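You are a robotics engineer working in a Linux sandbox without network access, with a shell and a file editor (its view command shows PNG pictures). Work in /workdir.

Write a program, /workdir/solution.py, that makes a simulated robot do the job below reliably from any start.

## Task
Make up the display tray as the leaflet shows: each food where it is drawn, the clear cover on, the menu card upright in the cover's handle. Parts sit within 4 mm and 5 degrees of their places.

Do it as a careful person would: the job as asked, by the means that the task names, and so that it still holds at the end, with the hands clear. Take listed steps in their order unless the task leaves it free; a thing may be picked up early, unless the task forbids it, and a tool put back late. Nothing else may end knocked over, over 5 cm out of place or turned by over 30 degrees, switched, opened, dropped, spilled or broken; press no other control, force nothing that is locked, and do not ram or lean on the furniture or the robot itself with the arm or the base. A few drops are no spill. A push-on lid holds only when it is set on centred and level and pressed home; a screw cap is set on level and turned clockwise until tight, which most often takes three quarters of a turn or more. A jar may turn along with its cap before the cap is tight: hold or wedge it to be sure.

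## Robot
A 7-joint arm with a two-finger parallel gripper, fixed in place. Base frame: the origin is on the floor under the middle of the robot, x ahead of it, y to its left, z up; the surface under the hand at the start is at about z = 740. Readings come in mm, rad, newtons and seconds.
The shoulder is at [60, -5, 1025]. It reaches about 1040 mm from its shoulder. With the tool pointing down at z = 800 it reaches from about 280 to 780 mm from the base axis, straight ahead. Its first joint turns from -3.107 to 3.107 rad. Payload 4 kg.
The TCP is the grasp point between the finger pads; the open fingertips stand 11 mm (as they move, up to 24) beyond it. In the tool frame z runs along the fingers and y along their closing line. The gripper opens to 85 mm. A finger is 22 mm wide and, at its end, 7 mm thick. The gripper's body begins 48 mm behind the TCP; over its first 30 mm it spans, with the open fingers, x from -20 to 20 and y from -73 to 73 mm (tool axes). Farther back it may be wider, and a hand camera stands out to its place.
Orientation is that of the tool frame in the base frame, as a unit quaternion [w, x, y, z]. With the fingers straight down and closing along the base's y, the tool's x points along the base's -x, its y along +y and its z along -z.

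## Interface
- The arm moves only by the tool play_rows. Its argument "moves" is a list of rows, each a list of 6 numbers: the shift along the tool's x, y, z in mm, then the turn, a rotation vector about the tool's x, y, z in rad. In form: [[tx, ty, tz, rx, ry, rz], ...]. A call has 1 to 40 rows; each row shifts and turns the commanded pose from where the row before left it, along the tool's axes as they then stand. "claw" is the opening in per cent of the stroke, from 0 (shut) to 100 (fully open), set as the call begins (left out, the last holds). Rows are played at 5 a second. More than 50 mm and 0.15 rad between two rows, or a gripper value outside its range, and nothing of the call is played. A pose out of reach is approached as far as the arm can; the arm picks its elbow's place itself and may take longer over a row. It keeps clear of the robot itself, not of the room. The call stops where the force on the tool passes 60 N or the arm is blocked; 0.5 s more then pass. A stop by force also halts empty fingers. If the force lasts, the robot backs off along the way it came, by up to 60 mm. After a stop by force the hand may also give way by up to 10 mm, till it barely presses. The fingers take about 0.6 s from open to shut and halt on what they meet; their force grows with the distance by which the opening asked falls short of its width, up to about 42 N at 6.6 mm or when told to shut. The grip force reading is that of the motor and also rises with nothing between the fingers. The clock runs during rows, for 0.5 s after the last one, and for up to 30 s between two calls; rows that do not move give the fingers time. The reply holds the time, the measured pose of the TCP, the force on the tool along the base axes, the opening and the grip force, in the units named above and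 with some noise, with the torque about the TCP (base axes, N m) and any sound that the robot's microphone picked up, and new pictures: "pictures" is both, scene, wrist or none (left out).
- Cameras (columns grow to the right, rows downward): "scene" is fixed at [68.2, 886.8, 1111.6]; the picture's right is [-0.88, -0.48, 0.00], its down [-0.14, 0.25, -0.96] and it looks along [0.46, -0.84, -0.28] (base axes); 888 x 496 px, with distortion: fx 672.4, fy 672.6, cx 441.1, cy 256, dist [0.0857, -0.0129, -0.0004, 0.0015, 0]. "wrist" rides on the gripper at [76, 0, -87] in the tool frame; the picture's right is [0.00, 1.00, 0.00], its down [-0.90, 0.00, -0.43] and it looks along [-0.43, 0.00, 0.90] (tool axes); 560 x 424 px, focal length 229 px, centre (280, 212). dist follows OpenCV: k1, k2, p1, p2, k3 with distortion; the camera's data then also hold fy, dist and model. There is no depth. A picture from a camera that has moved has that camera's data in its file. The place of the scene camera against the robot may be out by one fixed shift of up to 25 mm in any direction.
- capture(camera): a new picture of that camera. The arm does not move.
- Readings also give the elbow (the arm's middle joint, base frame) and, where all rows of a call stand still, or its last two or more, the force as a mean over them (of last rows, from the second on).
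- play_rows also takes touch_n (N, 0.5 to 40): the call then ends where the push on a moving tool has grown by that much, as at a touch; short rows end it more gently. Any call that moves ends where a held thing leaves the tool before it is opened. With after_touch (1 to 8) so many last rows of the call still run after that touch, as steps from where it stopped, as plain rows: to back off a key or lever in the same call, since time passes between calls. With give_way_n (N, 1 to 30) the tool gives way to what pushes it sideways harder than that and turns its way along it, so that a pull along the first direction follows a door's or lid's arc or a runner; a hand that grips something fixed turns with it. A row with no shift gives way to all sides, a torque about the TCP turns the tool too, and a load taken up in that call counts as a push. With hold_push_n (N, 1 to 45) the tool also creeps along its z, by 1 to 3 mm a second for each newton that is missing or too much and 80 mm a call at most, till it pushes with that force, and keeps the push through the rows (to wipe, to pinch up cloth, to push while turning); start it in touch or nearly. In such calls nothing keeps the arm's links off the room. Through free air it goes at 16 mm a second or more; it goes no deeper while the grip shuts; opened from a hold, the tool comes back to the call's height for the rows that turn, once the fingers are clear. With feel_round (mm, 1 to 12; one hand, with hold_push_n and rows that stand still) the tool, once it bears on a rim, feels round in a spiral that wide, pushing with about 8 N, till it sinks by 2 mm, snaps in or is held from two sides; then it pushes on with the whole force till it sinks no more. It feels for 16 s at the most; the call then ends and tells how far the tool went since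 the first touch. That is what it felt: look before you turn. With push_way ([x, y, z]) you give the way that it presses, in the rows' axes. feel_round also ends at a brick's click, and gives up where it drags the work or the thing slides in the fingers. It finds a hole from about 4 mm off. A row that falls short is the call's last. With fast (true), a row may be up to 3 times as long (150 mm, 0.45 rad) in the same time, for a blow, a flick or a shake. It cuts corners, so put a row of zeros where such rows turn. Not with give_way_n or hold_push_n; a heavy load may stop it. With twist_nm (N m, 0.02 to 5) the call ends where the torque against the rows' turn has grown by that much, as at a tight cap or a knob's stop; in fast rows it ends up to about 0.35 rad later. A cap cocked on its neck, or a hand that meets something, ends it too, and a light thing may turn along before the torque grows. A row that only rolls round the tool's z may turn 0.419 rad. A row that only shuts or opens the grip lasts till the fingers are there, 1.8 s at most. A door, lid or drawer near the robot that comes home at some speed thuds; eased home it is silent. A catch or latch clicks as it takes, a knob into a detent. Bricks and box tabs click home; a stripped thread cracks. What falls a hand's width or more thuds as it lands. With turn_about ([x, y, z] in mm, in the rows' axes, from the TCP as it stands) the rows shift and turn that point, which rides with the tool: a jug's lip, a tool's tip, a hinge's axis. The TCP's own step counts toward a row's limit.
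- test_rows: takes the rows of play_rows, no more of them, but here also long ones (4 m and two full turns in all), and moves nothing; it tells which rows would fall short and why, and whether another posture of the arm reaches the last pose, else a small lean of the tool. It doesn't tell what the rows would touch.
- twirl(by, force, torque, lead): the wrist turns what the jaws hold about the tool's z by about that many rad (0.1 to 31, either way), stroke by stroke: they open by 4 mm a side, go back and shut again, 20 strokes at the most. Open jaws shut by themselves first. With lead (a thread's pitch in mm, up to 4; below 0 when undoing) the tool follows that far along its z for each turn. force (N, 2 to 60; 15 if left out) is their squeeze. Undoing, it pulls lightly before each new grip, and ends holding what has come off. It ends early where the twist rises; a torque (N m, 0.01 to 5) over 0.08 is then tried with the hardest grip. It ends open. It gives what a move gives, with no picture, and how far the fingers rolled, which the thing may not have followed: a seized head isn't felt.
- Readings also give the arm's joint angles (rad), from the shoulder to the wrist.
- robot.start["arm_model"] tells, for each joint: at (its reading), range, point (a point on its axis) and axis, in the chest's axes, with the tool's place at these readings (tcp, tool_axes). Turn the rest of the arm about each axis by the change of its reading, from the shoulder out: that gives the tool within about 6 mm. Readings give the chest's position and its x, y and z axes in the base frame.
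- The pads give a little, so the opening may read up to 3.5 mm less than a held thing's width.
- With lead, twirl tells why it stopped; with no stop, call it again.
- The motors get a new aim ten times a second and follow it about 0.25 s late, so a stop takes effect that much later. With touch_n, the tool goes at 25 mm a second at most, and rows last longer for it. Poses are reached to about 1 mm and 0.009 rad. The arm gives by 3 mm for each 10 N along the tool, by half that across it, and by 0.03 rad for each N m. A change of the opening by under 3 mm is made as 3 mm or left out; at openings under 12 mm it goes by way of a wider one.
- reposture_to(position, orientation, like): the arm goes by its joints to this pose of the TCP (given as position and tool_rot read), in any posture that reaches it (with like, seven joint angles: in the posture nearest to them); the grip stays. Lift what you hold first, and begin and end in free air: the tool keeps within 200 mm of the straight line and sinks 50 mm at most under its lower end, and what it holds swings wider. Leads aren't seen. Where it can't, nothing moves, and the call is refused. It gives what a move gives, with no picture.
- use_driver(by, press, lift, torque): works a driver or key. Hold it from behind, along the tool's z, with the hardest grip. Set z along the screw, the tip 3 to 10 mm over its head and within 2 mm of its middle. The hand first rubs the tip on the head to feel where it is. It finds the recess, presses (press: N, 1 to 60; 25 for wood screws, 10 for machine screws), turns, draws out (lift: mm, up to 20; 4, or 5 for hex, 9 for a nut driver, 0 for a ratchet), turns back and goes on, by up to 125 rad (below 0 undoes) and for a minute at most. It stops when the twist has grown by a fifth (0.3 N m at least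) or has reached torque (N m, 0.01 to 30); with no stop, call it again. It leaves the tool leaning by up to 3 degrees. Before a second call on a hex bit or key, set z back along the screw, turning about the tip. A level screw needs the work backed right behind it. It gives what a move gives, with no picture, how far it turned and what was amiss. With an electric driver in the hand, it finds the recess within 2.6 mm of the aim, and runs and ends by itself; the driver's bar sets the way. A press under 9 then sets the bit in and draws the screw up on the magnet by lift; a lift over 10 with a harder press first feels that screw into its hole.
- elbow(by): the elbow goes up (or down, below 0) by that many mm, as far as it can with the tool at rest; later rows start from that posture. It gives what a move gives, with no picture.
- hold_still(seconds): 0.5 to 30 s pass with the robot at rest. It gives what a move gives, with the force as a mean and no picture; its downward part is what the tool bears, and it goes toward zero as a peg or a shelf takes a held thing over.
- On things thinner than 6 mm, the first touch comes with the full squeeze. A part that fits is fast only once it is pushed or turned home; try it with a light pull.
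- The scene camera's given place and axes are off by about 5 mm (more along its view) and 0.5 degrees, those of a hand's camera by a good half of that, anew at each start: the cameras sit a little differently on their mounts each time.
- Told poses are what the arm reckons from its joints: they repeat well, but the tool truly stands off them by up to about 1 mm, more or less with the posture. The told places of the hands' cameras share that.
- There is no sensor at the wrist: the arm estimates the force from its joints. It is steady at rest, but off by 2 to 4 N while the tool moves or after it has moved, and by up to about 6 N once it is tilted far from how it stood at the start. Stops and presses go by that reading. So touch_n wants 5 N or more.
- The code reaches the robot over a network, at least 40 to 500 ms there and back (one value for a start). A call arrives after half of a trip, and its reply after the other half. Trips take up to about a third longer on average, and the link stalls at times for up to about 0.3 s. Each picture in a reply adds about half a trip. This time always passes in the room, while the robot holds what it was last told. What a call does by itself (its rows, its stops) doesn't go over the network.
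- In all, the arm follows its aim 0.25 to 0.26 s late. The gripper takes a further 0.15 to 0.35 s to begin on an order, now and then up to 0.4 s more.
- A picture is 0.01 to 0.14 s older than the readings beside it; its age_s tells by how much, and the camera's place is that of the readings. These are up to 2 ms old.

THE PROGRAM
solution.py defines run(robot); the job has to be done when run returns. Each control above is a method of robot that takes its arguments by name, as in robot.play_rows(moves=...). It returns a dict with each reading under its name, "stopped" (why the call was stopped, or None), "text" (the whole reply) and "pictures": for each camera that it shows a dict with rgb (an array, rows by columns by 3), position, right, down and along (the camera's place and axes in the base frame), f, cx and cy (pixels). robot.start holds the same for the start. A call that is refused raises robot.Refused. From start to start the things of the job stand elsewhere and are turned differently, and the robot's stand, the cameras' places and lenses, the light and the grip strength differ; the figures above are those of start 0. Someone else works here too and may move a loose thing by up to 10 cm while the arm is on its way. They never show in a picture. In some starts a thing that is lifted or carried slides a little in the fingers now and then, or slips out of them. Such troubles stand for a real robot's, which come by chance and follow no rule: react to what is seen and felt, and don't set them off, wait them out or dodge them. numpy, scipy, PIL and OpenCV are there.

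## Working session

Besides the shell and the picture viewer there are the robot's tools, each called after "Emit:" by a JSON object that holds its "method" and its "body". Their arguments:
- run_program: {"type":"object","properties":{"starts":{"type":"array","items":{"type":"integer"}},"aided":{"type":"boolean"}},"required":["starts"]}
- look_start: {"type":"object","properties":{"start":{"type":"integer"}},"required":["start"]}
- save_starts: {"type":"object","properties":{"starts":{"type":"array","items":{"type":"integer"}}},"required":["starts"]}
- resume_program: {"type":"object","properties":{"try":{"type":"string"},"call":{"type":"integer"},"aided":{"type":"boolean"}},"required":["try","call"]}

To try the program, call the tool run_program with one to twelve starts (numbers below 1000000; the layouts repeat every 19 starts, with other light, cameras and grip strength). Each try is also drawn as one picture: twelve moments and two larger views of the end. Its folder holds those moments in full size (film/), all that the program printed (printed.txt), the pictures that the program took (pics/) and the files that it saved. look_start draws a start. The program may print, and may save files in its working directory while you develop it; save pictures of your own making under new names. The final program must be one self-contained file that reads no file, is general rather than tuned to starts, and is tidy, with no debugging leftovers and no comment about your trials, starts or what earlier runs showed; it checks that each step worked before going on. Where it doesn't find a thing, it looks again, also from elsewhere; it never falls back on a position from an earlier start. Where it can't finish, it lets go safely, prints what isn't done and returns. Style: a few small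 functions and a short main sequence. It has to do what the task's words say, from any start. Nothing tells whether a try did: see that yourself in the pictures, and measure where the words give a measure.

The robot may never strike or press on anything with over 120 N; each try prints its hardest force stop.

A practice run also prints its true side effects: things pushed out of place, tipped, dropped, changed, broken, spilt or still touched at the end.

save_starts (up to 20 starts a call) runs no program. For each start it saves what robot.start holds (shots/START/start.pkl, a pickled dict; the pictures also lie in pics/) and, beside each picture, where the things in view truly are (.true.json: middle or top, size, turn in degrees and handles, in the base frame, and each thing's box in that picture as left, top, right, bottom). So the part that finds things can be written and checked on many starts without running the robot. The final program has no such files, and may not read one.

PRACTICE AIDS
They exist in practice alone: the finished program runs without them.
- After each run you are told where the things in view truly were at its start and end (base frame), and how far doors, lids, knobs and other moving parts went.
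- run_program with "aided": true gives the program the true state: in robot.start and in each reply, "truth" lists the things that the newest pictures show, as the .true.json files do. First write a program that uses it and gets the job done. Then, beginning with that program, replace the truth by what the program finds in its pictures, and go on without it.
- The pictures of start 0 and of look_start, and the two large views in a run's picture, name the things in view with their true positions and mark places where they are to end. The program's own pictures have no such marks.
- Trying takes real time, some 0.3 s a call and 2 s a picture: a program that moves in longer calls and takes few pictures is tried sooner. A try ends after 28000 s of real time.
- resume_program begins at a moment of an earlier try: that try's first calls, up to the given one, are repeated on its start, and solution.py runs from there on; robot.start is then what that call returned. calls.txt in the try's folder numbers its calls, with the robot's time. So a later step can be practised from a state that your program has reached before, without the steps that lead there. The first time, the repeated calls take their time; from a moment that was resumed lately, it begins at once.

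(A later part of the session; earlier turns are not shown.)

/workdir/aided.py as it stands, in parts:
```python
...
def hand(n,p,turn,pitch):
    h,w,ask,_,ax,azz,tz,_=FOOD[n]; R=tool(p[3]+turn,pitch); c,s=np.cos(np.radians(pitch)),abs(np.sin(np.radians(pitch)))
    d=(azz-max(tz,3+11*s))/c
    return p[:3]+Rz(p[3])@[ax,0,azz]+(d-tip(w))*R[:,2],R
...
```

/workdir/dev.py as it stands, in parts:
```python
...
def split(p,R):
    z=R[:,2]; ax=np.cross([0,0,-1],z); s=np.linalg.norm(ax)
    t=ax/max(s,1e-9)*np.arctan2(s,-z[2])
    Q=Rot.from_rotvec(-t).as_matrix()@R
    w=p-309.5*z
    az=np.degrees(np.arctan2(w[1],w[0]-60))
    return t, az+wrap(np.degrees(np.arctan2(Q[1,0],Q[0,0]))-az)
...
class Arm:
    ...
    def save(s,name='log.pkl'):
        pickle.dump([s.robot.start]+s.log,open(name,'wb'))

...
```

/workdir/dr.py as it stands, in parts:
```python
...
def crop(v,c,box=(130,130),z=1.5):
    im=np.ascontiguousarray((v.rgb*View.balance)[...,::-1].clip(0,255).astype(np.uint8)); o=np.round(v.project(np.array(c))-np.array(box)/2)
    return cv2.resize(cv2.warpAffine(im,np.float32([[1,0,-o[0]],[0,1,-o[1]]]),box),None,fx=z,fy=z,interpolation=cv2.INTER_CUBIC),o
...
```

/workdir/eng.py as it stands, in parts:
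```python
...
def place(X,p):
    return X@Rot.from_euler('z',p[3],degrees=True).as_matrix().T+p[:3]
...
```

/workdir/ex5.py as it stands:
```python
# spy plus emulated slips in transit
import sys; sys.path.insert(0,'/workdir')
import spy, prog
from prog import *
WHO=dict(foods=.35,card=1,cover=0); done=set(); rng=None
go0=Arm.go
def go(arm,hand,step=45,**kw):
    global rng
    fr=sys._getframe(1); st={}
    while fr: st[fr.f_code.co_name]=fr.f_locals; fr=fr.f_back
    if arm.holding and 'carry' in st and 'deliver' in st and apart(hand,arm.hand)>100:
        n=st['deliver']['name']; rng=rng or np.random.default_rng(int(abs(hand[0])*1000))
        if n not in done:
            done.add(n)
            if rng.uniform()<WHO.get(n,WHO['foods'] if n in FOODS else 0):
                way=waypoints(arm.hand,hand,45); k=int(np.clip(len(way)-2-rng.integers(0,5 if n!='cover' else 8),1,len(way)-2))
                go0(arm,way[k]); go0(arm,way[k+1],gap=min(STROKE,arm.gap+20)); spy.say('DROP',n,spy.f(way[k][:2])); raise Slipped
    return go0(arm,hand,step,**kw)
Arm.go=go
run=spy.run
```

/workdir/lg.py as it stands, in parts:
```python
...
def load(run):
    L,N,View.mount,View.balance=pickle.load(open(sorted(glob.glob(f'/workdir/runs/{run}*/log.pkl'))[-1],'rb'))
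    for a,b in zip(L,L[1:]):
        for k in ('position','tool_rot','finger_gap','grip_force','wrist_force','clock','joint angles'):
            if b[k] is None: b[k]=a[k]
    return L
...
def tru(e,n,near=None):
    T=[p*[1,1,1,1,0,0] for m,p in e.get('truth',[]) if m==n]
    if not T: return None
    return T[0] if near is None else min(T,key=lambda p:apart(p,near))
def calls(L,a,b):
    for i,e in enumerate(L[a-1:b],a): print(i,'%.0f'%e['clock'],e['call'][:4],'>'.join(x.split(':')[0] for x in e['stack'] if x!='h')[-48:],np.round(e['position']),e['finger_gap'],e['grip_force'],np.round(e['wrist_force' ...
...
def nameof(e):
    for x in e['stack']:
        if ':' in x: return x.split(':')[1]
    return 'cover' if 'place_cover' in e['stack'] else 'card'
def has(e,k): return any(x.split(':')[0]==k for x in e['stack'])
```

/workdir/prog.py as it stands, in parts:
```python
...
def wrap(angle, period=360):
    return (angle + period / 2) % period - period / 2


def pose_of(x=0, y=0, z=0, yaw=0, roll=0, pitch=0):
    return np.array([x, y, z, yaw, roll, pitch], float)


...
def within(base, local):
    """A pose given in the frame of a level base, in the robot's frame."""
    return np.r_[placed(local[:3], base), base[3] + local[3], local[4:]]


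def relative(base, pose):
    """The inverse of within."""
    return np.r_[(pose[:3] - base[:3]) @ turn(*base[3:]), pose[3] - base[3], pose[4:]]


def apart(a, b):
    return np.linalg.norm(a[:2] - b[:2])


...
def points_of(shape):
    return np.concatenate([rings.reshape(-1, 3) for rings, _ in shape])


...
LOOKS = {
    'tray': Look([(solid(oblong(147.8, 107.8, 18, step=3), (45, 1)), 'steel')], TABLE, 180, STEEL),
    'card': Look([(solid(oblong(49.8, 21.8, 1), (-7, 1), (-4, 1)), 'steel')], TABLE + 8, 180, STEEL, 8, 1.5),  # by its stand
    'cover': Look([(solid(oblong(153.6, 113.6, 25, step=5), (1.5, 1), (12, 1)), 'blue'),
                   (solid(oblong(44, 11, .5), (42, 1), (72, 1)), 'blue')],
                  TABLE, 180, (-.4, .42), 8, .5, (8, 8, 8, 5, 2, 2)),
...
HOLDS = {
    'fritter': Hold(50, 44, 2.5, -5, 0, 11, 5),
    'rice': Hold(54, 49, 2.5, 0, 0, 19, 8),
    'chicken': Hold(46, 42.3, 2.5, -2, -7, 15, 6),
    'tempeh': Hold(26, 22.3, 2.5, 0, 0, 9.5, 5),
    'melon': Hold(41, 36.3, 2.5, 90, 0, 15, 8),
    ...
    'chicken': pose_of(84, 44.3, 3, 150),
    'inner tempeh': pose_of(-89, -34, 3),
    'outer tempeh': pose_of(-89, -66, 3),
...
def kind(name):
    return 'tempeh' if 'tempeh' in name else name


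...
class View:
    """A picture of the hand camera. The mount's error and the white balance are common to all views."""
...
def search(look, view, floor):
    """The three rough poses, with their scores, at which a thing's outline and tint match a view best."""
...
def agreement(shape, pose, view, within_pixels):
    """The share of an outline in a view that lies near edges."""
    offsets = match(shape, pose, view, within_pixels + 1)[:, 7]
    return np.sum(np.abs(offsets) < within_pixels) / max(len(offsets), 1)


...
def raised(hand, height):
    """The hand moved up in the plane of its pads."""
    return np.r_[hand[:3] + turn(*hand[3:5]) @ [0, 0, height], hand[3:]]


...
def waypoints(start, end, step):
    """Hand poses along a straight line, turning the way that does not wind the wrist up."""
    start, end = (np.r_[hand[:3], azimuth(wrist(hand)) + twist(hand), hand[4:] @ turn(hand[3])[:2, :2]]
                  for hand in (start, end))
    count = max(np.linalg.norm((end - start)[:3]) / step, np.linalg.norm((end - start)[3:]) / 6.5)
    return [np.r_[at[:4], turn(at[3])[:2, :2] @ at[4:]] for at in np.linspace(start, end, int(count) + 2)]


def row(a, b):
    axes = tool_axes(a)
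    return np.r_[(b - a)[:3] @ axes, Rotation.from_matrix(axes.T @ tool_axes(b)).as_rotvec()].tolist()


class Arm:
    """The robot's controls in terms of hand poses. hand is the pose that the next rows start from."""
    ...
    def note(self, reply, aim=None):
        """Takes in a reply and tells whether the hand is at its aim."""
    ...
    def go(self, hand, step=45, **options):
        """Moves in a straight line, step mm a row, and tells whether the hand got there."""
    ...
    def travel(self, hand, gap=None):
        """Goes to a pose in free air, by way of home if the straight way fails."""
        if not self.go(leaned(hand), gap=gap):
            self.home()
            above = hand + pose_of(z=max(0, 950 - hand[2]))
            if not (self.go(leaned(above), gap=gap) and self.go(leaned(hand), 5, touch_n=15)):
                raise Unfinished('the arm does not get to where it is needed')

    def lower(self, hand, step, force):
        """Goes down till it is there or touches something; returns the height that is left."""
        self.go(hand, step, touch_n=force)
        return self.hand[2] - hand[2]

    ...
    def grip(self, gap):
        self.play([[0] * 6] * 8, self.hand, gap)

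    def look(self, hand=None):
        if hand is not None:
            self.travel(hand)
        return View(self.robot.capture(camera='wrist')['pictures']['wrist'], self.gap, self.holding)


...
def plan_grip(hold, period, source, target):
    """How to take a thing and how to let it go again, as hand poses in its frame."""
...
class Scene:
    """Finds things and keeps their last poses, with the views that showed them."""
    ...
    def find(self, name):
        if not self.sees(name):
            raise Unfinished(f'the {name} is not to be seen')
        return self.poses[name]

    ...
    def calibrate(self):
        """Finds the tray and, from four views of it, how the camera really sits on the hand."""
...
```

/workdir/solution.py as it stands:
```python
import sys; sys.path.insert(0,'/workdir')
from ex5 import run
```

View /workdir/runs/044_start65/film.png

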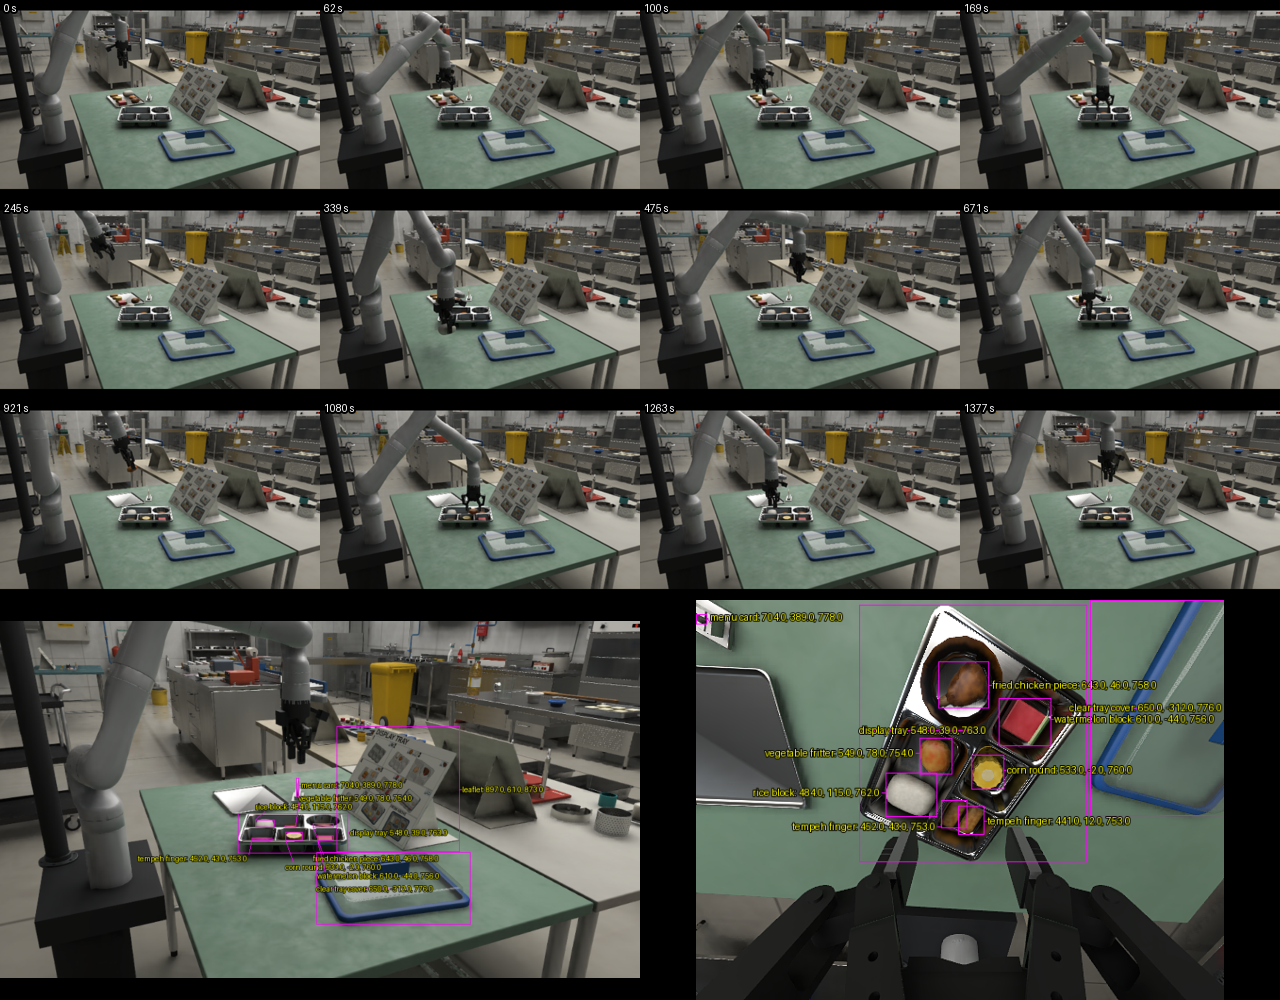

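```bash
cd /workdir && cat > ex6.py <<'E'
import sys; sys.path.insert(0,'/workdir')
import os
from prog import *
def run(robot):
    k=int(open('/workdir/counter').read()); open('/workdir/counter','w').write(str(k+1))
    F=[4.5,5.5,7,9.5][k%4]
    arm=Arm(robot); scene=Scene(arm); scene.calibrate(); out=[]
    for name in ['fritter','rice','inner tempeh','melon']:
        pose=scene.find(name); hold=HOLDS[kind(name)]
        take=plan_grip(hold,LOOKS[kind(name)].period,pose,pose)[0]; hand=within(pose,take)
        arm.travel(raised(hand,50),hold.width+10); arm.lower(hand,5,10)
        for gap in np.arange(hold.squeeze,5,-3.2):
            arm.grip(gap)
            if arm.squeeze>F: break
        out.append((name,round(gap,1),arm.gap,arm.squeeze))
        arm.grip(hold.width+10); arm.travel(raised(arm.hand,60))
    print(F,out)
E
echo 0 > counter; printf "import sys; sys.path.insert(0,'/workdir')\nfrom ex6 import run\n" > solution.py
```

```text
(no output)
```

Emit:
{"method": "run_program", "body": {"starts": [62,63,64,65], "aided": true}}

```text
start 62: the program ran to its end; ended at 140 s after 54 calls; force stops 0; side effects: show fritter broken; picture: runs/045_start62/film.png
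truly, at the start (base frame, mm): display tray middle [579.0, 43.0, 763.0], turned -86.0 degrees; rice block middle [624.0, 433.0, 763.0], turned -14.0 degrees; vegetable fritter middle [608.0, 353.0, 755.0], turned -84.0 degrees; fried chicken piece middle [585.0, 275.0, 759.0], turned -7.0 degrees; tempeh finger middle [528.0, 477.0, 753.0], turned -16.0 degrees; tempeh finger middle [517.0, 424.0, 753.0], turned -11.0 degrees; corn round middle [500.0, 362.0, 761.0], turned -104.0 degrees; watermelon block middle [485.0, 292.0, 757.0], turned -108.0 degrees; clear tray cover middle [484.0, -294.0, 776.0], turned 111.0 degrees; menu card middle [734.0, 353.0, 778.0], turned -99.0 degrees
truly, at the end (base frame, mm): display tray middle [579.0, 43.0, 763.0], turned -86.0 degrees; rice block middle [624.0, 433.0, 763.0], turned -14.0 degrees; vegetable fritter middle [607.0, 353.0, 755.0], turned -84.0 degrees; fried chicken piece middle [585.0, 275.0, 759.0], turned -7.0 degrees; tempeh finger middle [528.0, 477.0, 753.0], turned -15.0 degrees; tempeh finger middle [517.0, 424.0, 753.0], turned -11.0 degrees; corn round middle [500.0, 362.0, 761.0], turned -104.0 degrees; watermelon block middle [485.0, 293.0, 757.0], turned -108.0 degrees; clear tray cover middle [484.0, -294.0, 776.0], turned 111.0 degrees; menu card middle [734.0, 353.0, 778.0], turned -99.0 degrees; portion pan middle [555.0, 369.0, 746.0], turned -104.0 degrees; card stand middle [735.0, 353.0, 751.0], turned -9.0 degrees
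5.5 [('fritter', np.float64(24.8), 27.2, 9.0), ('rice', np.float64(49.0), 51.6, 8.8), ('inner tempeh', np.float64(22.3), 24.8, 9.3), ('melon', np.float64(36.3), 38.8, 9.0)]

start 63: the program ran to its end; ended at 143 s after 51 calls; force stops 0; side effects: none; picture: runs/045_start63/film.png
truly, at the start (base frame, mm): display tray middle [655.0, 158.0, 763.0], turned -94.0 degrees; rice block middle [591.0, 548.0, 763.0], turned 16.0 degrees; vegetable fritter middle [617.0, 471.0, 755.0], turned -54.0 degrees; fried chicken piece middle [635.0, 391.0, 759.0], turned 23.0 degrees; tempeh finger middle [486.0, 539.0, 753.0], turned 14.0 degrees; tempeh finger middle [502.0, 487.0, 753.0], turned 19.0 degrees; corn round middle [518.0, 425.0, 761.0], turned -74.0 degrees; watermelon block middle [540.0, 357.0, 757.0], turned -78.0 degrees; clear tray cover middle [682.0, -292.0, 776.0], turned -73.0 degrees; menu card middle [759.0, 345.0, 778.0], turned -98.0 degrees; portion pan middle [563.0, 459.0, 746.0], turned -74.0 degrees
truly, at the end (base frame, mm): display tray middle [655.0, 158.0, 763.0], turned -94.0 degrees; rice block middle [591.0, 548.0, 763.0], turned 16.0 degrees; vegetable fritter middle [617.0, 471.0, 755.0], turned -54.0 degrees; fried chicken piece middle [635.0, 391.0, 759.0], turned 23.0 degrees; tempeh finger middle [486.0, 539.0, 753.0], turned 14.0 degrees; tempeh finger middle [503.0, 487.0, 753.0], turned 19.0 degrees; corn round middle [518.0, 425.0, 761.0], turned -74.0 degrees; watermelon block middle [540.0, 356.0, 757.0], turned -78.0 degrees; clear tray cover middle [682.0, -292.0, 776.0], turned -73.0 degrees; menu card middle [759.0, 345.0, 778.0], turned -98.0 degrees; portion pan middle [563.0,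 459.0, 746.0], turned -74.0 degrees; card stand middle [760.0, 345.0, 751.0], turned -8.0 degrees
4.5 [('fritter', np.float64(34.4), 33.8, 4.6), ('rice', np.float64(49.0), 51.7, 10.0), ('inner tempeh', np.float64(22.3), 24.7, 13.3), ('melon', np.float64(36.3), 38.4, 8.5)]

start 64: the program ran to its end; ended at 146 s after 53 calls; force stops 0; side effects: show fritter broken; picture: runs/045_start64/film.png
truly, at the start (base frame, mm): display tray middle [681.0, -112.0, 763.0], turned -176.0 degrees; rice block middle [622.0, 304.0, 763.0], turned 7.0 degrees; vegetable fritter middle [635.0, 223.0, 755.0], turned -63.0 degrees; fried chicken piece middle [641.0, 142.0, 759.0], turned 14.0 degrees; tempeh finger middle [516.0, 311.0, 753.0], turned 5.0 degrees; tempeh finger middle [525.0, 257.0, 753.0], turned 10.0 degrees; corn round middle [531.0, 194.0, 761.0], turned -83.0 degrees; watermelon block middle [542.0, 122.0, 757.0], turned -87.0 degrees; clear tray cover middle [569.0, -470.0, 776.0], turned 93.0 degrees; menu card middle [750.0, 177.0, 778.0], turned -105.0 degrees
truly, at the end (base frame, mm): display tray middle [681.0, -112.0, 763.0], turned -176.0 degrees; rice block middle [622.0, 303.0, 763.0], turned 7.0 degrees; vegetable fritter middle [635.0, 224.0, 755.0], turned -62.0 degrees; fried chicken piece middle [641.0, 142.0, 759.0], turned 14.0 degrees; tempeh finger middle [516.0, 310.0, 753.0], turned 5.0 degrees; tempeh finger middle [525.0, 257.0, 753.0], turned 10.0 degrees; corn round middle [531.0, 194.0, 761.0], turned -83.0 degrees; watermelon block middle [542.0, 121.0, 757.0], turned -87.0 degrees; clear tray cover middle [569.0, -470.0, 776.0], turned 93.0 degrees; menu card middle [750.0, 177.0, 778.0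], turned -105.0 degrees; portion pan middle [580.0, 220.0, 746.0], turned -83.0 degrees; card stand middle [751.0, 176.0, 751.0], turned -15.0 degrees
7 [('fritter', np.float64(28.0), 29.6, 7.6), ('rice', np.float64(49.0), 51.1, 7.4), ('inner tempeh', np.float64(22.3), 24.4, 12.3), ('melon', np.float64(36.3), 38.5, 9.6)]

start 65: the program ran to its end; ended at 164 s after 58 calls; force stops 0; side effects: none; picture: runs/045_start65/film.png
truly, at the start (base frame, mm): display tray middle [540.0, 45.0, 763.0], turned 68.0 degrees; rice block middle [585.0, 510.0, 763.0], turned 2.0 degrees; vegetable fritter middle [592.0, 429.0, 755.0], turned -68.0 degrees; fried chicken piece middle [591.0, 347.0, 759.0], turned 9.0 degrees; tempeh finger middle [480.0, 526.0, 753.0], turned 0.0 degrees; tempeh finger middle [484.0, 472.0, 753.0], turned 5.0 degrees; corn round middle [485.0, 408.0, 761.0], turned -88.0 degrees; watermelon block middle [490.0, 336.0, 757.0], turned -92.0 degrees; clear tray cover middle [650.0, -312.0, 776.0], turned 80.0 degrees; menu card middle [704.0, 389.0, 778.0], turned -116.0 degrees; portion pan middle [536.0, 430.0, 746.0], turned -88.0 degrees; card stand middle [705.0, 389.0, 751.0], turned -26.0 degrees
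truly, at the end (base frame, mm): display tray middle [540.0, 45.0, 763.0], turned 68.0 degrees; rice block middle [585.0, 510.0, 763.0], turned 2.0 degrees; vegetable fritter middle [592.0, 429.0, 755.0], turned -67.0 degrees; fried chicken piece middle [591.0, 347.0, 759.0], turned 9.0 degrees; tempeh finger middle [480.0, 527.0, 753.0], turned 0.0 degrees; tempeh finger middle [484.0, 472.0, 753.0], turned 5.0 degrees; corn round middle [485.0, 408.0, 761.0], turned -88.0 degrees; watermelon block middle [490.0, 336.0, 757.0], turned -92.0 degrees; clear tray cover middle [650.0, -312.0, 776.0], turned 80.0 degrees; menu card middle [704.0, 389.0, 778.0], turned -116.0 degrees; portion pan middle [536.0, 430.0, 746.0], turned -88.0 degrees; card stand middle [705.0, 389.0, 751.0], turned -26.0 degrees
9.5 [('fritter', np.float64(21.6), 25.2, 13.8), ('rice', np.float64(45.8), 49.9, 17.2), ('inner tempeh', np.float64(19.1), 23.9, 17.8), ('melon', np.float64(33.1), 36.4, 13.6)]
```

```bash
cd /workdir && for s in 62 63 64 65; do cat runs/045_start$s/printed.txt | cut -c1-100; grep -c . runs/045_start$s/calls.txt; done; ls runs/045_start62/film runs/045_start62/pics; grep -o '"name": "[^"]*fritter[^}]*' start0/pics/*.true.json | head -3; cat > t31.py <<'E'
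from lg import *
import glob
for r in ['039','035_start5','035_start4']:
  for p in sorted(glob.glob(f'runs/{r}*/log.pkl'))[:6]:
    L=load(p.split('/')[1]); o={}
    for e in L:
        if has(e,'deliver') and e['grip_force'] is not None: o.setdefault(nameof(e)[:4],[]).append((e['grip_force'],e['finger_gap']))
    print(p[5:16],{k:(max(v)) for k,v in o.items() if k not in('cove','card')})
E
python3 t31.py
```

```text
5.5 [('fritter', np.float64(24.8), 27.2, 9.0), ('rice', np.float64(49.0), 51.6, 8.8), ('inner tempeh
54
4.5 [('fritter', np.float64(34.4), 33.8, 4.6), ('rice', np.float64(49.0), 51.7, 10.0), ('inner tempe
51
7 [('fritter', np.float64(28.0), 29.6, 7.6), ('rice', np.float64(49.0), 51.1, 7.4), ('inner tempeh',
53
9.5 [('fritter', np.float64(21.6), 25.2, 13.8), ('rice', np.float64(45.8), 49.9, 17.2), ('inner temp
58
runs/045_start62/film:
00_0s.png
01_14s.png
02_21s.png
03_44s.png
04_61s.png
05_74s.png
06_79s.png
07_95s.png
08_106s.png
09_119s.png
10_126s.png
11_140s.png

runs/045_start62/pics:
000_scene.json
000_scene.png
000_wrist.json
000_wrist.png
005_wrist.json
005_wrist.png
008_wrist.json
008_wrist.png
010_wrist.json
010_wrist.png
012_wrist.json
012_wrist.png
015_wrist.json
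015_wrist.png
018_wrist.json
018_wrist.png
020_wrist.json
020_wrist.png
023_wrist.json
023_wrist.png
025_wrist.json
025_wrist.png
028_wrist.json
028_wrist.png
046_wrist.json
046_wrist.png
056_wrist.json
056_wrist.png
066_wrist.json
066_wrist.png
035_start50 {}
035_start51 {}
035_start52 {}
035_start53 {}
035_start54 {}
035_start55 {}
035_start49 {}grep: start0/pics/*.true.json: No such file or directory
```

```bash
cd /workdir && sed -i "s/has(e,'deliver')/has(e,'carry')/" t31.py && python3 t31.py; python3 - <<'E'
from PIL import Image
ims=[Image.open(f'/workdir/runs/045_start{s}/film.png') for s in (62,65)]
W=Image.new('RGB',(1280,420))
for i,im in enumerate(ims): W.paste(im.crop((640,590,1280,1000)),(640*i,0))
W.save('/workdir/tmp.png')
E
```

```text
035_start50 {'frit': (1.7, 44.8), 'rice': (7.2, 51.6), 'chic': (6.9, 45.2), 'inne': (8.1, 24.8), 'oute': (7.9, 24.8), 'melo': (6.2, 38.8), 'corn': (11.1, 44.8)}
035_start51 {'frit': (1.8, 44.8), 'rice': (7.4, 51.5), 'chic': (7.9, 45.5), 'inne': (6.8, 24.8), 'oute': (7.0, 24.8), 'melo': (6.2, 38.8), 'corn': (13.4, 46.0)}
035_start52 {'frit': (2.3, 45.2), 'rice': (7.1, 51.2), 'chic': (8.0, 45.2), 'inne': (8.1, 24.8), 'oute': (7.5, 24.8), 'melo': (7.7, 38.4), 'corn': (12.7, 44.8)}
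035_start53 {'frit': (1.9, 44.9), 'rice': (8.4, 51.3), 'chic': (8.2, 45.2), 'inne': (10.6, 24.8), 'oute': (8.4, 24.8), 'melo': (6.7, 38.8), 'corn': (11.9, 44.9)}
035_start54 {'frit': (1.3, 44.4), 'rice': (7.8, 51.6), 'chic': (8.9, 45.6), 'inne': (9.5, 24.8), 'oute': (9.3, 24.8), 'melo': (8.2, 38.8), 'corn': (17.4, 46.0)}
035_start55 {'frit': (1.9, 44.9), 'rice': (9.6, 51.1), 'chic': (8.1, 45.2), 'inne': (9.0, 25.0), 'oute': (11.0, 25.0), 'melo': (8.9, 38.2), 'corn': (21.1, 46.0)}
035_start49 {'frit': (1.9, 44.8), 'rice': (8.4, 51.2)}
```

View /workdir/tmp.png

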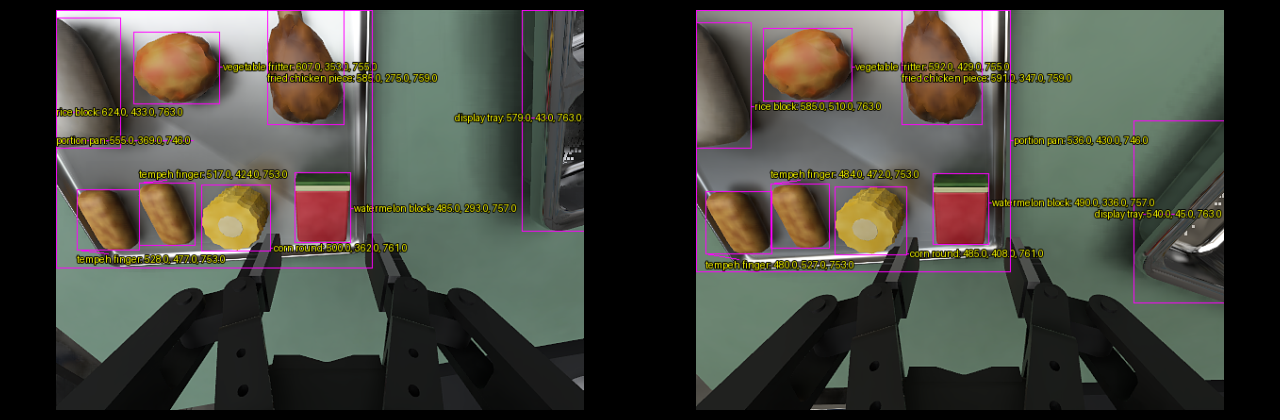

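```bash
cd /workdir && cat dr.py | head -40; cat > t32.py <<'E'
from lg import *
import glob
def flipped(look):
    top=points_of(look.shape)[:,2].max()
    return look._replace(shape=[(r[::-1,::-1]*[1,-1,-1]+[0,0,top],c) for r,c in look.shape])
def score(look,view,guess):
    out=[]
    for (sc,rough),flip in product(search(look,view,guess[2]),np.arange(0,look.period,180)):
        if apart(rough,guess)>20: continue
        pose,_=fit(look.shape,rough+pose_of(yaw=flip),[view],look.slack); pose,share=fit(look.shape,pose,[view],look.slack)
        out.append((round(sc+share,2),round(sc,2),round(share,2),round(agreement(look.shape,pose,view,1),2)))
    return max(out) if out else None
n=0
for p in ['044_start65','044_start62','044_start63','044_start64','043_start65']+[q.split('/')[1] for q in sorted(glob.glob('runs/035*/log.pkl'))[:5]]:
    try: L=load(p)
    except Exception: continue
    k=0
    for i,e in enumerate(L):
        if 'pic' in e and has(e,'spot') and nameof(e) in('fritter','chicken') and 'truth' in e:
            nm=nameof(e); t=[q for m,q in e['truth'] if m==nm]
            if not t or 10<t[0][4]<170 or np.linalg.norm(W(e).place[:2]-t[0][:2])>40: continue
            k+=1
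            if k>8 and t[0][4]<90: continue
            g=t[0]*[1,1,1,1,0,0]; look=LOOKS[nm]
            print(p,i,nm,int(t[0][4]),score(look,W(e),g),score(flipped(look),W(e),g))
E
python3 t32.py 2>&1 | sed 's/np.float64//g' | cut -c1-110 | head -70
```

```text
from lg import *
def drops():
    D=[]
    for f in sorted(glob.glob('/workdir/runs/04[2-9]_*/drops.pkl')):
        for d in pickle.load(open(f,'rb')): d['run']=f.split('/')[-2]; D.append(d)
    return D
def views(d):
    View.mount,View.balance=d['mount'],d['bal']; return [View(e['pic'],85,False) for e in d['E']]
def crop(v,c,box=(130,130),z=1.5):
    im=np.ascontiguousarray((v.rgb*View.balance)[...,::-1].clip(0,255).astype(np.uint8)); o=np.round(v.project(np.array(c))-np.array(box)/2)
    return cv2.resize(cv2.warpAffine(im,np.float32([[1,0,-o[0]],[0,1,-o[1]]]),box),None,fx=z,fy=z,interpolation=cv2.INTER_CUBIC),o
def sheet(ims,n,name='v/a.png'): cv2.imwrite(name,np.vstack([np.hstack((ims+[ims[0]*0]*n)[j:j+n]) for j in range(0,len(ims),n)]))
044_start65 21 fritter 0 ((2.31), 1.36, (0.95), (0.97)) ((1.73), 1.22, (0.51), (0.56))
044_start65 49 fritter 180 ((1.74), 1.23, (0.51), (0.54)) ((2.06), 1.31, (0.75), (0.64))
044_start65 65 fritter 180 ((1.86), 1.26, (0.6), (0.5)) ((2.0), 1.33, (0.67), (0.6))
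044_start65 156 chicken 0 ((2.0), 1.23, (0.77), (0.78)) ((1.39), 1.05, (0.34), (0.44))
044_start65 256 chicken 0 ((1.5), 0.82, (0.67), (0.66)) ((0.99), 0.75, (0.25), (0.36))
044_start65 274 chicken 0 ((1.74), 1.1, (0.63), (0.6)) ((1.4), 0.99, (0.41), (0.38))
044_start65 393 fritter 180 ((1.63), 1.25, (0.38), (0.41)) ((1.94), 1.35, (0.59), (0.55))
044_start65 409 fritter 180 ((1.72), 1.22, (0.5), (0.44)) ((1.9), 1.3, (0.6), (0.5))
044_start65 439 fritter 180 ((1.59), 1.16, (0.44), (0.38)) ((1.7), 1.18, (0.52), (0.49))
044_start65 457 fritter 180 ((1.6), 1.14, (0.46), (0.4)) ((1.77), 1.2, (0.57), (0.4))
044_start65 522 fritter 180 ((1.54), 1.12, (0.42), (0.42)) ((1.54), 1.11, (0.44), (0.46))
044_start65 540 fritter 180 ((1.54), 1.16, (0.38), (0.42)) ((1.56), 1.13, (0.43), (0.48))
044_start65 563 fritter 180 ((1.68), 1.19, (0.49), (0.48)) ((1.55), 1.17, (0.38), (0.46))
044_start65 579 fritter 180 ((1.6), 1.16, (0.44), (0.45)) ((1.51), 1.14, (0.37), (0.47))
044_start65 601 fritter 180 ((1.66), 1.17, (0.49), (0.5)) ((1.57), 1.15, (0.42), (0.5))
044_start65 617 fritter 180 ((1.58), 1.18, (0.4), (0.44)) ((1.5), 1.18, (0.33), (0.38))
044_start62 21 fritter 0 ((2.29), 1.33, (0.96), (0.99)) ((1.79), 1.24, (0.54), (0.42))
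044_start62 39 fritter 0 ((1.99), 1.24, (0.74), (0.79)) ((1.66), 1.18, (0.48), (0.45))
044_start63 21 fritter 0 ((2.18), 1.31, (0.87), (0.91)) ((1.67), 1.19, (0.48), (0.46))
044_start63 39 fritter 0 ((2.07), 1.34, (0.73), (0.81)) ((1.68), 1.25, (0.44), (0.42))
044_start63 61 chicken 0 ((1.94), 1.13, (0.82), (0.83)) ((1.35), 1.0, (0.35), (0.48))
044_start64 21 fritter 0 ((2.13), 1.25, (0.88), (0.93)) ((1.64), 1.13, (0.51), (0.5))
043_start65 21 fritter 0 ((2.29), 1.35, (0.95), (0.96)) ((1.75), 1.22, (0.53), (0.52))
043_start65 43 fritter 0 ((2.24), 1.33, (0.91), (0.94)) ((1.86), 1.29, (0.57), (0.5))
043_start65 62 fritter 0 ((2.15), 1.33, (0.82), (0.88)) ((1.84), 1.28, (0.56), (0.5))
043_start65 84 chicken 0 ((1.99), 1.25, (0.75), (0.78)) ((1.42), 1.09, (0.33), (0.48))
043_start65 281 chicken 0 ((1.78), 1.07, (0.71), (0.73)) ((1.29), 0.96, (0.32), (0.46))
043_start65 299 chicken 0 ((1.79), 1.09, (0.7), (0.7)) ((1.36), 0.96, (0.4), (0.41))
043_start65 313 chicken 0 ((1.77), 1.05, (0.72), (0.68)) ((1.26), 0.96, (0.3), (0.35))
043_start65 438 fritter 0 ((2.22), 1.34, (0.88), (0.9)) ((1.88), 1.29, (0.59), (0.5))
035_start49 21 fritter 0 ((2.28), 1.32, (0.96), (0.98)) ((1.72), 1.2, (0.52), (0.48))
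035_start49 39 fritter 0 ((2.01), 1.26, (0.75), (0.79)) ((1.63), 1.18, (0.45), (0.49))
035_start49 75 chicken 0 ((2.0), 1.17, (0.83), (0.8)) ((1.35), 1.03, (0.32), (0.46))
035_start49 79 chicken 0 ((1.97), 1.17, (0.8), (0.78)) ((1.38), 1.04, (0.33), (0.41))
035_start49 83 chicken 0 ((1.98), 1.19, (0.79), (0.78)) ((1.34), 1.04, (0.3), (0.43))
035_start49 87 chicken 0 ((1.96), 1.17, (0.79), (0.8)) ((1.33), 1.03, (0.3), (0.4))
035_start49 91 chicken 0 ((1.96), 1.18, (0.78), (0.8)) ((1.39), 1.03, (0.35), (0.44))
035_start49 95 chicken 0 ((1.97), 1.16, (0.8), (0.76)) ((1.36), 1.02, (0.34), (0.45))
035_start50 21 fritter 0 ((2.25), 1.32, (0.93), (0.94)) ((1.71), 1.22, (0.5), (0.44))
035_start50 39 fritter 0 ((2.01), 1.28, (0.73), (0.77)) ((1.63), 1.2, (0.43), (0.49))
035_start50 63 chicken 0 ((1.99), 1.26, (0.73), (0.77)) ((1.46), 1.13, (0.34), (0.47))
035_start50 81 chicken 0 ((1.77), 1.14, (0.63), (0.65)) ((1.38), 1.04, (0.34), (0.42))
035_start50 180 fritter 0 ((2.07), 1.3, (0.77), (0.82)) ((1.67), 1.22, (0.45), (0.47))
035_start50 219 chicken 0 ((1.62), 1.06, (0.56), (0.58)) ((1.27), 0.96, (0.31), (0.36))
035_start51 21 fritter 0 ((2.3), 1.34, (0.96), (0.96)) ((1.73), 1.23, (0.5), (0.48))
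035_start51 39 fritter 0 ((2.13), 1.27, (0.86), (0.91)) ((1.72), 1.2, (0.52), (0.55))
035_start51 61 chicken 0 ((2.06), 1.26, (0.8), (0.8)) ((1.46), 1.12, (0.34), (0.43))
035_start51 79 chicken 0 ((1.75), 1.07, (0.69), (0.69)) ((1.4), 1.02, (0.38), (0.36))
035_start51 230 fritter 0 ((2.2), 1.31, (0.89), (0.93)) ((1.76), 1.24, (0.52), (0.56))
035_start51 234 chicken 0 ((1.62), 1.03, (0.59), (0.64)) ((1.29), 0.98, (0.31), (0.38))
035_start52 21 fritter 0 ((2.15), 1.27, (0.88), (0.92)) ((1.64), 1.16, (0.48), (0.42))
035_start52 39 fritter 0 ((2.23), 1.3, (0.93), (0.95)) ((1.74), 1.26, (0.48), (0.45))
035_start52 58 fritter 0 ((2.16), 1.31, (0.85), (0.92)) ((1.82), 1.29, (0.53), (0.5))
035_start52 80 chicken 0 ((1.89), 1.1, (0.79), (0.82)) ((1.29), 0.95, (0.34), (0.48))
035_start52 98 chicken 0 ((1.4), 0.93, (0.47), (0.5)) ((1.25), 0.9, (0.35), (0.4))
035_start52 199 fritter 0 ((2.24), 1.3, (0.94), (0.97)) ((1.78), 1.28, (0.5), (0.47))
035_start52 203 chicken 0 ((1.5), 0.94, (0.55), (0.55)) ((1.2), 0.89, (0.31), (0.38))
035_start53 21 fritter 0 ((2.11), 1.33, (0.79), (0.85)) ((1.66), 1.21, (0.46), (0.45))
035_start53 39 fritter 0 ((2.05), 1.24, (0.81), (0.81)) ((1.87), 1.2, (0.67), (0.58))
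035_start53 61 chicken 0 ((1.85), 1.05, (0.8), (0.81)) ((1.25), 0.91, (0.34), (0.47))
035_start53 79 chicken 0 ((1.79), 1.08, (0.71), (0.69)) ((1.36), 0.99, (0.37), (0.38))
035_start53 95 chicken 0 ((1.78), 1.07, (0.71), (0.71)) ((1.25), 0.98, (0.28), (0.4))
035_start53 218 fritter 0 ((1.99), 1.26, (0.73), (0.76)) ((1.8), 1.23, (0.57), (0.53))
035_start53 222 chicken 0 ((1.69), 1.05, (0.64), (0.62)) ((1.22), 0.95, (0.27), (0.35))
```

```bash
cd /workdir && cat > t33.py <<'E'
from lg import *
import glob
for q in sorted(glob.glob('runs/03[0-9]*/log.pkl')):
    p=q.split('/')[1]
    try: L=load(p)
    except Exception: continue
    c=[e for e in L if 'pic' in e and has(e,'place_cover') and has(e,'spot') and 'poses' in e]
    if len(c)<3: continue
    e=c[-1]; v=W(e); P=e['poses']; out=[]
    if apart(P['cover'],P['tray'])>20: continue
    for n in FOODS:
        look=LOOKS[kind(n)]; pose,share=fit(look.shape,P[n],[v],look.slack)
        t=tru(e,kind(n),P[n]); d=np.nan if t is None else apart(t,P[n])
        out.append('%s %.2f %.1f%s'%(n[:3],share,apart(pose,P[n]),'!%.0f'%d if d>3.5 else ''))
    print(p[:3]+p[9:],' | '.join(out))
E
python3 t33.py 2>&1 | cut -c1-150 | head -70
```

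```text
03445 fri 0.26 0.6 | ric 0.64 0.5 | chi 0.37 1.0 | inn 0.43 0.6 | out 0.36 1.0 | mel 0.49 1.4 | cor 0.58 0.3
03550 fri 0.41 0.7 | ric 0.69 1.1 | chi 0.31 1.4 | inn 0.42 0.9 | out 0.40 0.8 | mel 0.60 1.6 | cor 0.57 1.5
03551 fri 0.60 0.5 | ric 0.53 0.2 | chi 0.21 1.5 | inn 0.36 1.0 | out 0.44 1.5 | mel 0.36 0.5 | cor 0.52 1.8
03552 fri 0.34 11.7!12 | ric 0.26 10.6!21 | chi 0.04 5.4 | inn 0.28 11.6!19 | out 0.17 10.3!12 | mel 0.18 6.1!15 | cor 0.44 7.6!8
03553 fri 0.54 1.4 | ric 0.55 0.9 | chi 0.19 1.5 | inn 0.39 0.9 | out 0.46 1.0 | mel 0.55 1.1 | cor 0.62 1.7
03554 fri 0.50 0.6 | ric 0.59 0.8 | chi 0.31 0.8 | inn 0.44 2.3 | out 0.42 1.6 | mel 0.35 0.6 | cor 0.38 2.1
03555 fri 0.56 0.5 | ric 0.42 1.6 | chi 0.19 0.5 | inn 0.48 1.6 | out 0.46 2.7 | mel 0.68 4.0 | cor 0.48 1.8
03557 fri 0.52 1.4 | ric 0.48 1.6 | chi 0.16 3.3 | inn 0.34 0.8 | out 0.38 1.3 | mel 0.26 5.6 | cor 0.57 2.0
03558 fri 0.66 1.2 | ric 0.48 2.3 | chi 0.17 1.7 | inn 0.29 0.6 | out 0.48 1.0 | mel 0.59 1.0 | cor 0.41 1.3
03559 fri 0.34 2.1 | ric 0.43 7.4 | chi 0.32 1.6 | inn 0.47 2.2 | out 0.58 1.4 | mel 0.48 3.3 | cor 0.63 1.4
03560 fri 0.67 0.7 | ric 0.30 1.4 | chi 0.15 3.9 | inn 0.37 1.4 | out 0.34 1.9 | mel 0.19 2.1 | cor 0.49 1.8
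```

```bash
cd /workdir && cat > t30.py <<'E'
from lg import *
L=load('035_start52')
ii=[i for i,e in enumerate(L,1) if has(e,'place_cover')]
calls(L,ii[0],ii[-1])
for i in ii:
    e=L[i-1]
    if 'truth' in e: print(i,[(m[:4],np.round(p[:5]).astype(int).tolist()) for m,p in e['truth'] if m in('tray','cover','rice')])
E
python3 t30.py | cut -c1-150; ls runs | cut -c1-3 | uniq -c | tail -12
```

```text
215 406 play ind><genexpr>>spot>look_over>look>travel>go>play [ 605. -173.  946.] 48.8 0.0 [-2.  0. -1.] 
216 406 capt place_cover>find><genexpr>>spot>look_over>look [ 605. -173.  946.] 48.8 0.0 [-2.  0. -1.] 
217 418 play ind><genexpr>>spot>look_over>look>travel>go>play [ 515. -576.  944.] 48.8 0.0 [1. 1. 0.] 
218 418 capt >find_on_tray>find><genexpr>>spot>look_over>look [ 515. -576.  944.] 48.8 0.0 [1. 1. 0.] 
219 422 play place_cover>move>pick_up>travel>go>play [ 534. -590.  868.] 48.8 0.1 [ 1. -1. -1.] 
220 422 capt place_cover>move>pick_up>look [ 534. -590.  868.] 48.8 0.1 [ 1. -1. -1.] 
221 423 play place_cover>move>pick_up>travel>go>play [ 536. -592.  854.] 48.8 0.2 [-1. -1. -2.] 
222 426 play place_cover>move>pick_up>lower>go>play [ 540. -596.  810.] 48.8 0.1 [-1. -0.  2.] 
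223 428 play place_cover>move>pick_up>grip>play [ 540. -596.  810.] 26.0 0.1 [-1. -1.  2.] 
224 431 play place_cover>move>pick_up>grip>play [ 538. -595.  814.] 24.0 44.3 [-0. -1.  6.] 
225 432 play place_cover>move>carry>go>play [ 538. -594.  835.] 22.0 43.9 [ 0.  1. -2.] 
226 433 play place_cover>move>carry>travel>go>play [ 532. -588.  884.] 22.0 43.7 [-1. -1. -2.] 
227 436 play place_cover>move>carry>travel>go>play [ 596. -167.  917.] 22.0 43.8 [-2. -1. -2.] 
228 436 capt place_cover>move>carry>look [ 596. -167.  917.] 22.0 43.8 [-2. -1. -2.] 
229 437 play place_cover>move>carry>travel>go>play [ 596. -168.  902.] 22.0 43.8 [ 0. -1. -3.] 
230 439 play place_cover>move>carry>set_down>lower>go>play [ 597. -168.  864.] 22.0 43.9 [-2.  0. -3.] 
231 442 play place_cover>move>carry>set_down>lower>go>play [ 598. -168.  847.] 22.0 44.1 [-0. -0.  0.] 11: the force on the tool changed b
232 445 play place_cover>move>carry>set_down>grip>play [ 597. -168.  847.] 38.4 0.0 [-1. -1.  1.] 
233 446 play place_cover>move>carry>set_down>go>play [ 597. -168.  877.] 38.4 0.1 [-2. -0.  0.] 
234 447 play place_cover>move>carry>set_down>travel>go>play [ 597. -168.  908.] 38.4 0.0 [-0. -1.  0.] 
235 450 play ind><genexpr>>spot>look_over>look>travel>go>play [ 605. -172.  984.] 38.4 0.2 [ 1. -2.  0.] 
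236 450 capt >find_on_tray>find><genexpr>>spot>look_over>look [ 605. -172.  984.] 38.4 0.2 [ 1. -2.  0.] 
216 [('tray', [596, -171, 740, -102, 0]), ('rice', [656, -92, 743, -11, 0]), ('cove', [541, -599, 740, -134, 0])]
218 [('tray', [596, -171, 740, -102, 0]), ('rice', [656, -92, 743, -11, 0]), ('cove', [541, -599, 740, -134, 0])]
220 [('tray', [596, -171, 740, -102, 0]), ('rice', [656, -92, 743, -11, 0]), ('cove', [541, -599, 740, -134, 0])]
228 [('tray', [596, -171, 740, -102, 0]), ('rice', [656, -92, 743, -11, 0]), ('cove', [596, -168, 846, -102, 1])]
236 [('tray', [599, -171, 740, -102, 0]), ('rice', [677, -93, 735, 0, 40]), ('cove', [597, -169, 777, -102, 0])]
      8 034
     12 035
      1 036
      1 037
      1 038
      1 039
      1 040
      1 041
     10 042
      4 043
      4 044
      4 045
```

```bash
cd /workdir && cat > t34.py <<'E'
from lg import *
import glob
for q in sorted(glob.glob('runs/0[2-4][0-9]*/log.pkl')):
    p=q.split('/')[1]
    try: L=load(p)
    except Exception: continue
    for i,e in enumerate(L):
        if 'pic' in e and has(e,'place_cover') and e['stack'][-2:][0].startswith('carry') and 'truth' in e and 'poses' in e:
            T,C=tru(e,'tray'),tru(e,'cover'); 
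            if T is None or C is None or i+5>=len(L): continue
            sd=[x for x in L[i+1:i+5] if has(x,'lower')]
            if not sd: continue
            d=np.array(sd[-1]['position'])-e['position']
            tr=relative(T,C+pose_of(*d)); tr[3]=wrap(tr[3],180)
            v=View(e['pic'],e['finger_gap'],True)
            P=e['poses']; g=np.r_[P['tray'][:2],C[2],P['tray'][3],0,0]
            c,sh=fit(LOOKS['cover'].shape,g,[v],(5,5,5,3,2,2)); t,st=fit(LOOKS['tray'].shape,P['tray'],[v],(5,5,0,3,0,0))
            ec=relative(C,c); et=relative(T,t); e0=relative(T,P['tray'])
            f=lambda x:' '.join('%4.1f'%a for a in x)
            print(p[:3]+p[9:],'true',f(tr[:4]),'F%2.0f'%sd[-1]['wrist_force'][2],'| tray err',f(e0[:2]),'| cover fit %.2f'%sh,f(ec[:3]),f([wrap(ec[3],180)]),'| tray fit %.2f'%st,f(et[:2]))
E
python3 t34.py 2>&1 | cut -c1-150 | head -60
```

```text
02720 true -2.6 -1.1 37.1  1.0 F-3 | tray err  0.3  0.4 | cover fit 0.79 -0.4  0.3  0.5 -0.1 | tray fit 0.95  0.1 -0.6
02721 true  0.9 -0.1 34.7 -1.0 F-2 | tray err  1.1  0.3 | cover fit 0.84 -1.0  0.1  1.8  0.6 | tray fit 0.93  0.8 -0.0
02725 true -2.0 -0.1 37.5  0.0 F-1 | tray err -0.2  1.5 | cover fit 0.84 -1.1  0.3 -0.1 -0.3 | tray fit 0.73 -1.2  0.5
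02733 true  2.0  0.6 41.6 -1.0 F 0 | tray err -0.2  0.6 | cover fit 0.79 -1.4  0.7  1.9  0.3 | tray fit 0.85  0.5  1.1
02736 true  1.7  0.6 37.1  0.0 F-3 | tray err  0.6  1.9 | cover fit 0.77  0.9  1.1 -0.3  0.2 | tray fit 0.97  0.6  0.8
03322 true  1.4  0.3 37.1  0.0 F-2 | tray err -3.1 -0.6 | cover fit 0.84  3.1  1.3 -0.9 -0.3 | tray fit 0.32 -0.9 -0.7
03336 true  1.0  1.1 36.7  0.0 F 2 | tray err  0.5  1.4 | cover fit 0.84 -0.1  0.6  0.3  0.3 | tray fit 0.96  0.3  0.7
03340 true  0.6  0.6 34.9  0.0 F-3 | tray err  1.0  0.1 | cover fit 0.71 -0.4 -0.4  1.6 -0.2 | tray fit 0.94  0.6  0.1
03436 true -2.3  1.3 35.2  0.0 F 3 | tray err  0.5  0.7 | cover fit 0.77  0.9  0.7  0.4  0.1 | tray fit 0.97  0.3  1.2
03442 true -1.0 -1.0 36.4 -1.0 F-2 | tray err  0.8 -0.4 | cover fit 0.84  1.1 -0.1  1.1  0.3 | tray fit 0.97  0.9 -0.6
03443 true  1.2 -0.5 37.3  0.0 F-2 | tray err -0.1  0.5 | cover fit 0.84  0.9 -0.1 -0.3 -0.1 | tray fit 0.41 -0.0  0.0
03444 true -0.1 -0.9 35.5  0.0 F-2 | tray err -0.6  1.4 | cover fit 0.84 -1.0  0.8  1.0  0.4 | tray fit 0.60 -1.5  1.0
03445 true  3.3 -2.2 36.7  0.0 F 3 | tray err  0.1 -0.2 | cover fit 0.84  0.5  0.6  0.4 -0.2 | tray fit 0.40 -0.2 -0.0
03446 true -1.7  3.5 37.4  0.0 F-3 | tray err -2.6  2.9 | cover fit 0.84 -0.2  0.9 -0.6  0.7 | tray fit 0.22 -2.0  2.4
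03447 true -1.2 -1.5 36.3  0.0 F 4 | tray err -2.4 -0.2 | cover fit 0.77 -1.5  0.0 -0.1  0.1 | tray fit 0.32 -1.7 -0.3
03448 true  1.7 -0.2 36.4  1.0 F-2 | tray err  1.2  0.1 | cover fit 0.84  0.6  0.0 -0.8 -0.2 | tray fit 0.18  2.0  0.8
03550 true  0.1  0.4 36.7  1.0 F-2 | tray err -0.5  0.2 | cover fit 0.84  0.7 -0.6 -0.5 -0.2 | tray fit 0.60 -0.4  0.5
03551 true  0.5 -0.7 35.5  0.0 F-3 | tray err -0.7 -0.2 | cover fit 0.84  0.9 -0.2  0.8  0.2 | tray fit 0.40 -0.4  0.2
03552 true -1.6  0.8 36.1  0.0 F 0 | tray err -0.9  0.2 | cover fit 0.60  0.1 -0.8  0.6  0.0 | tray fit 0.97 -0.4 -0.0
03553 true  0.5  0.4 36.4  0.0 F 4 | tray err  1.2  0.8 | cover fit 0.84 -1.3 -0.5  0.6 -0.3 | tray fit 0.60  1.5  0.7
03554 true -2.0 -0.6 35.8 -1.0 F 0 | tray err -1.2 -0.8 | cover fit 0.84 -1.8 -0.3  1.1  0.6 | tray fit 0.48 -1.8 -0.8
03555 true  0.6  0.5 37.2  0.0 F 0 | tray err  0.0  0.3 | cover fit 0.84  0.3 -0.5 -0.4 -0.2 | tray fit 0.97  0.3  0.5
03557 true  1.2  0.8 36.3  0.0 F-3 | tray err -0.6 -0.8 | cover fit 0.84 -0.9 -0.5 -0.1  0.1 | tray fit 0.69 -0.3 -0.4
03558 true -2.1 -1.3 35.8  0.0 F-1 | tray err -1.2  0.5 | cover fit 0.84 -1.1  0.6  0.0  0.5 | tray fit 0.65 -1.3  0.9
03559 true  1.6  3.0 35.6  0.0 F 0 | tray err  0.7  1.1 | cover fit 0.85 -0.6 -1.3  1.2  0.1 | tray fit 0.96  0.4  0.9
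03560 true -0.9  0.4 34.4  0.0 F 2 | tray err -0.2  0.5 | cover fit 0.84 -0.0 -0.6  2.1  0.5 | tray fit 0.16  0.4  0.6
04365 true  2.0 -0.8 37.0  0.0 F-2 | tray err  0.9  0.5 | cover fit 0.77  0.6  0.0 -0.2  0.1 | tray fit 0.32  1.9  0.5
```

```bash
cd /workdir && sed -n 228,234p runs/035_start52/calls.txt; cat > ex7.py <<'E'
import sys; sys.path.insert(0,'/workdir')
from prog import *
def run(robot):
    arm=Arm(robot); arm.asked=0; top=arm.hand.copy()
    def state():
        T=robot.capture(camera='wrist')['truth']
        return [(t['name'][:4],[round(c) for c in t['centre']]) for t in T if t['name'][:4] in('rice','disp','clea')]
    print(state())
    for k,(depth,force) in enumerate([(21,7)]*5+[(24,15),(30,25),(34,40)]):
        r=robot.play_rows(moves=[row(a,b) for w in [waypoints(arm.hand,raised(top,-depth),2)] for a,b in zip(w,w[1:])],touch_n=force); arm.note(r)
        print(k,round(top[2]-arm.hand[2],1),r['wrist_force'],[x for x in r['text'].split('\n') if 'sound' in x or 'click' in x],state())
        arm.go(top,5)
E
printf "import sys; sys.path.insert(0,'/workdir')\nfrom ex7 import run\n" > solution.py
```

```text
228 436.1 s capture
229 436.9 s play_rows
230 439.0 s play_rows
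231 442.1 s play_rows
232 444.7 s play_rows
233 446.0 s play_rows
234 446.8 s play_rows
```

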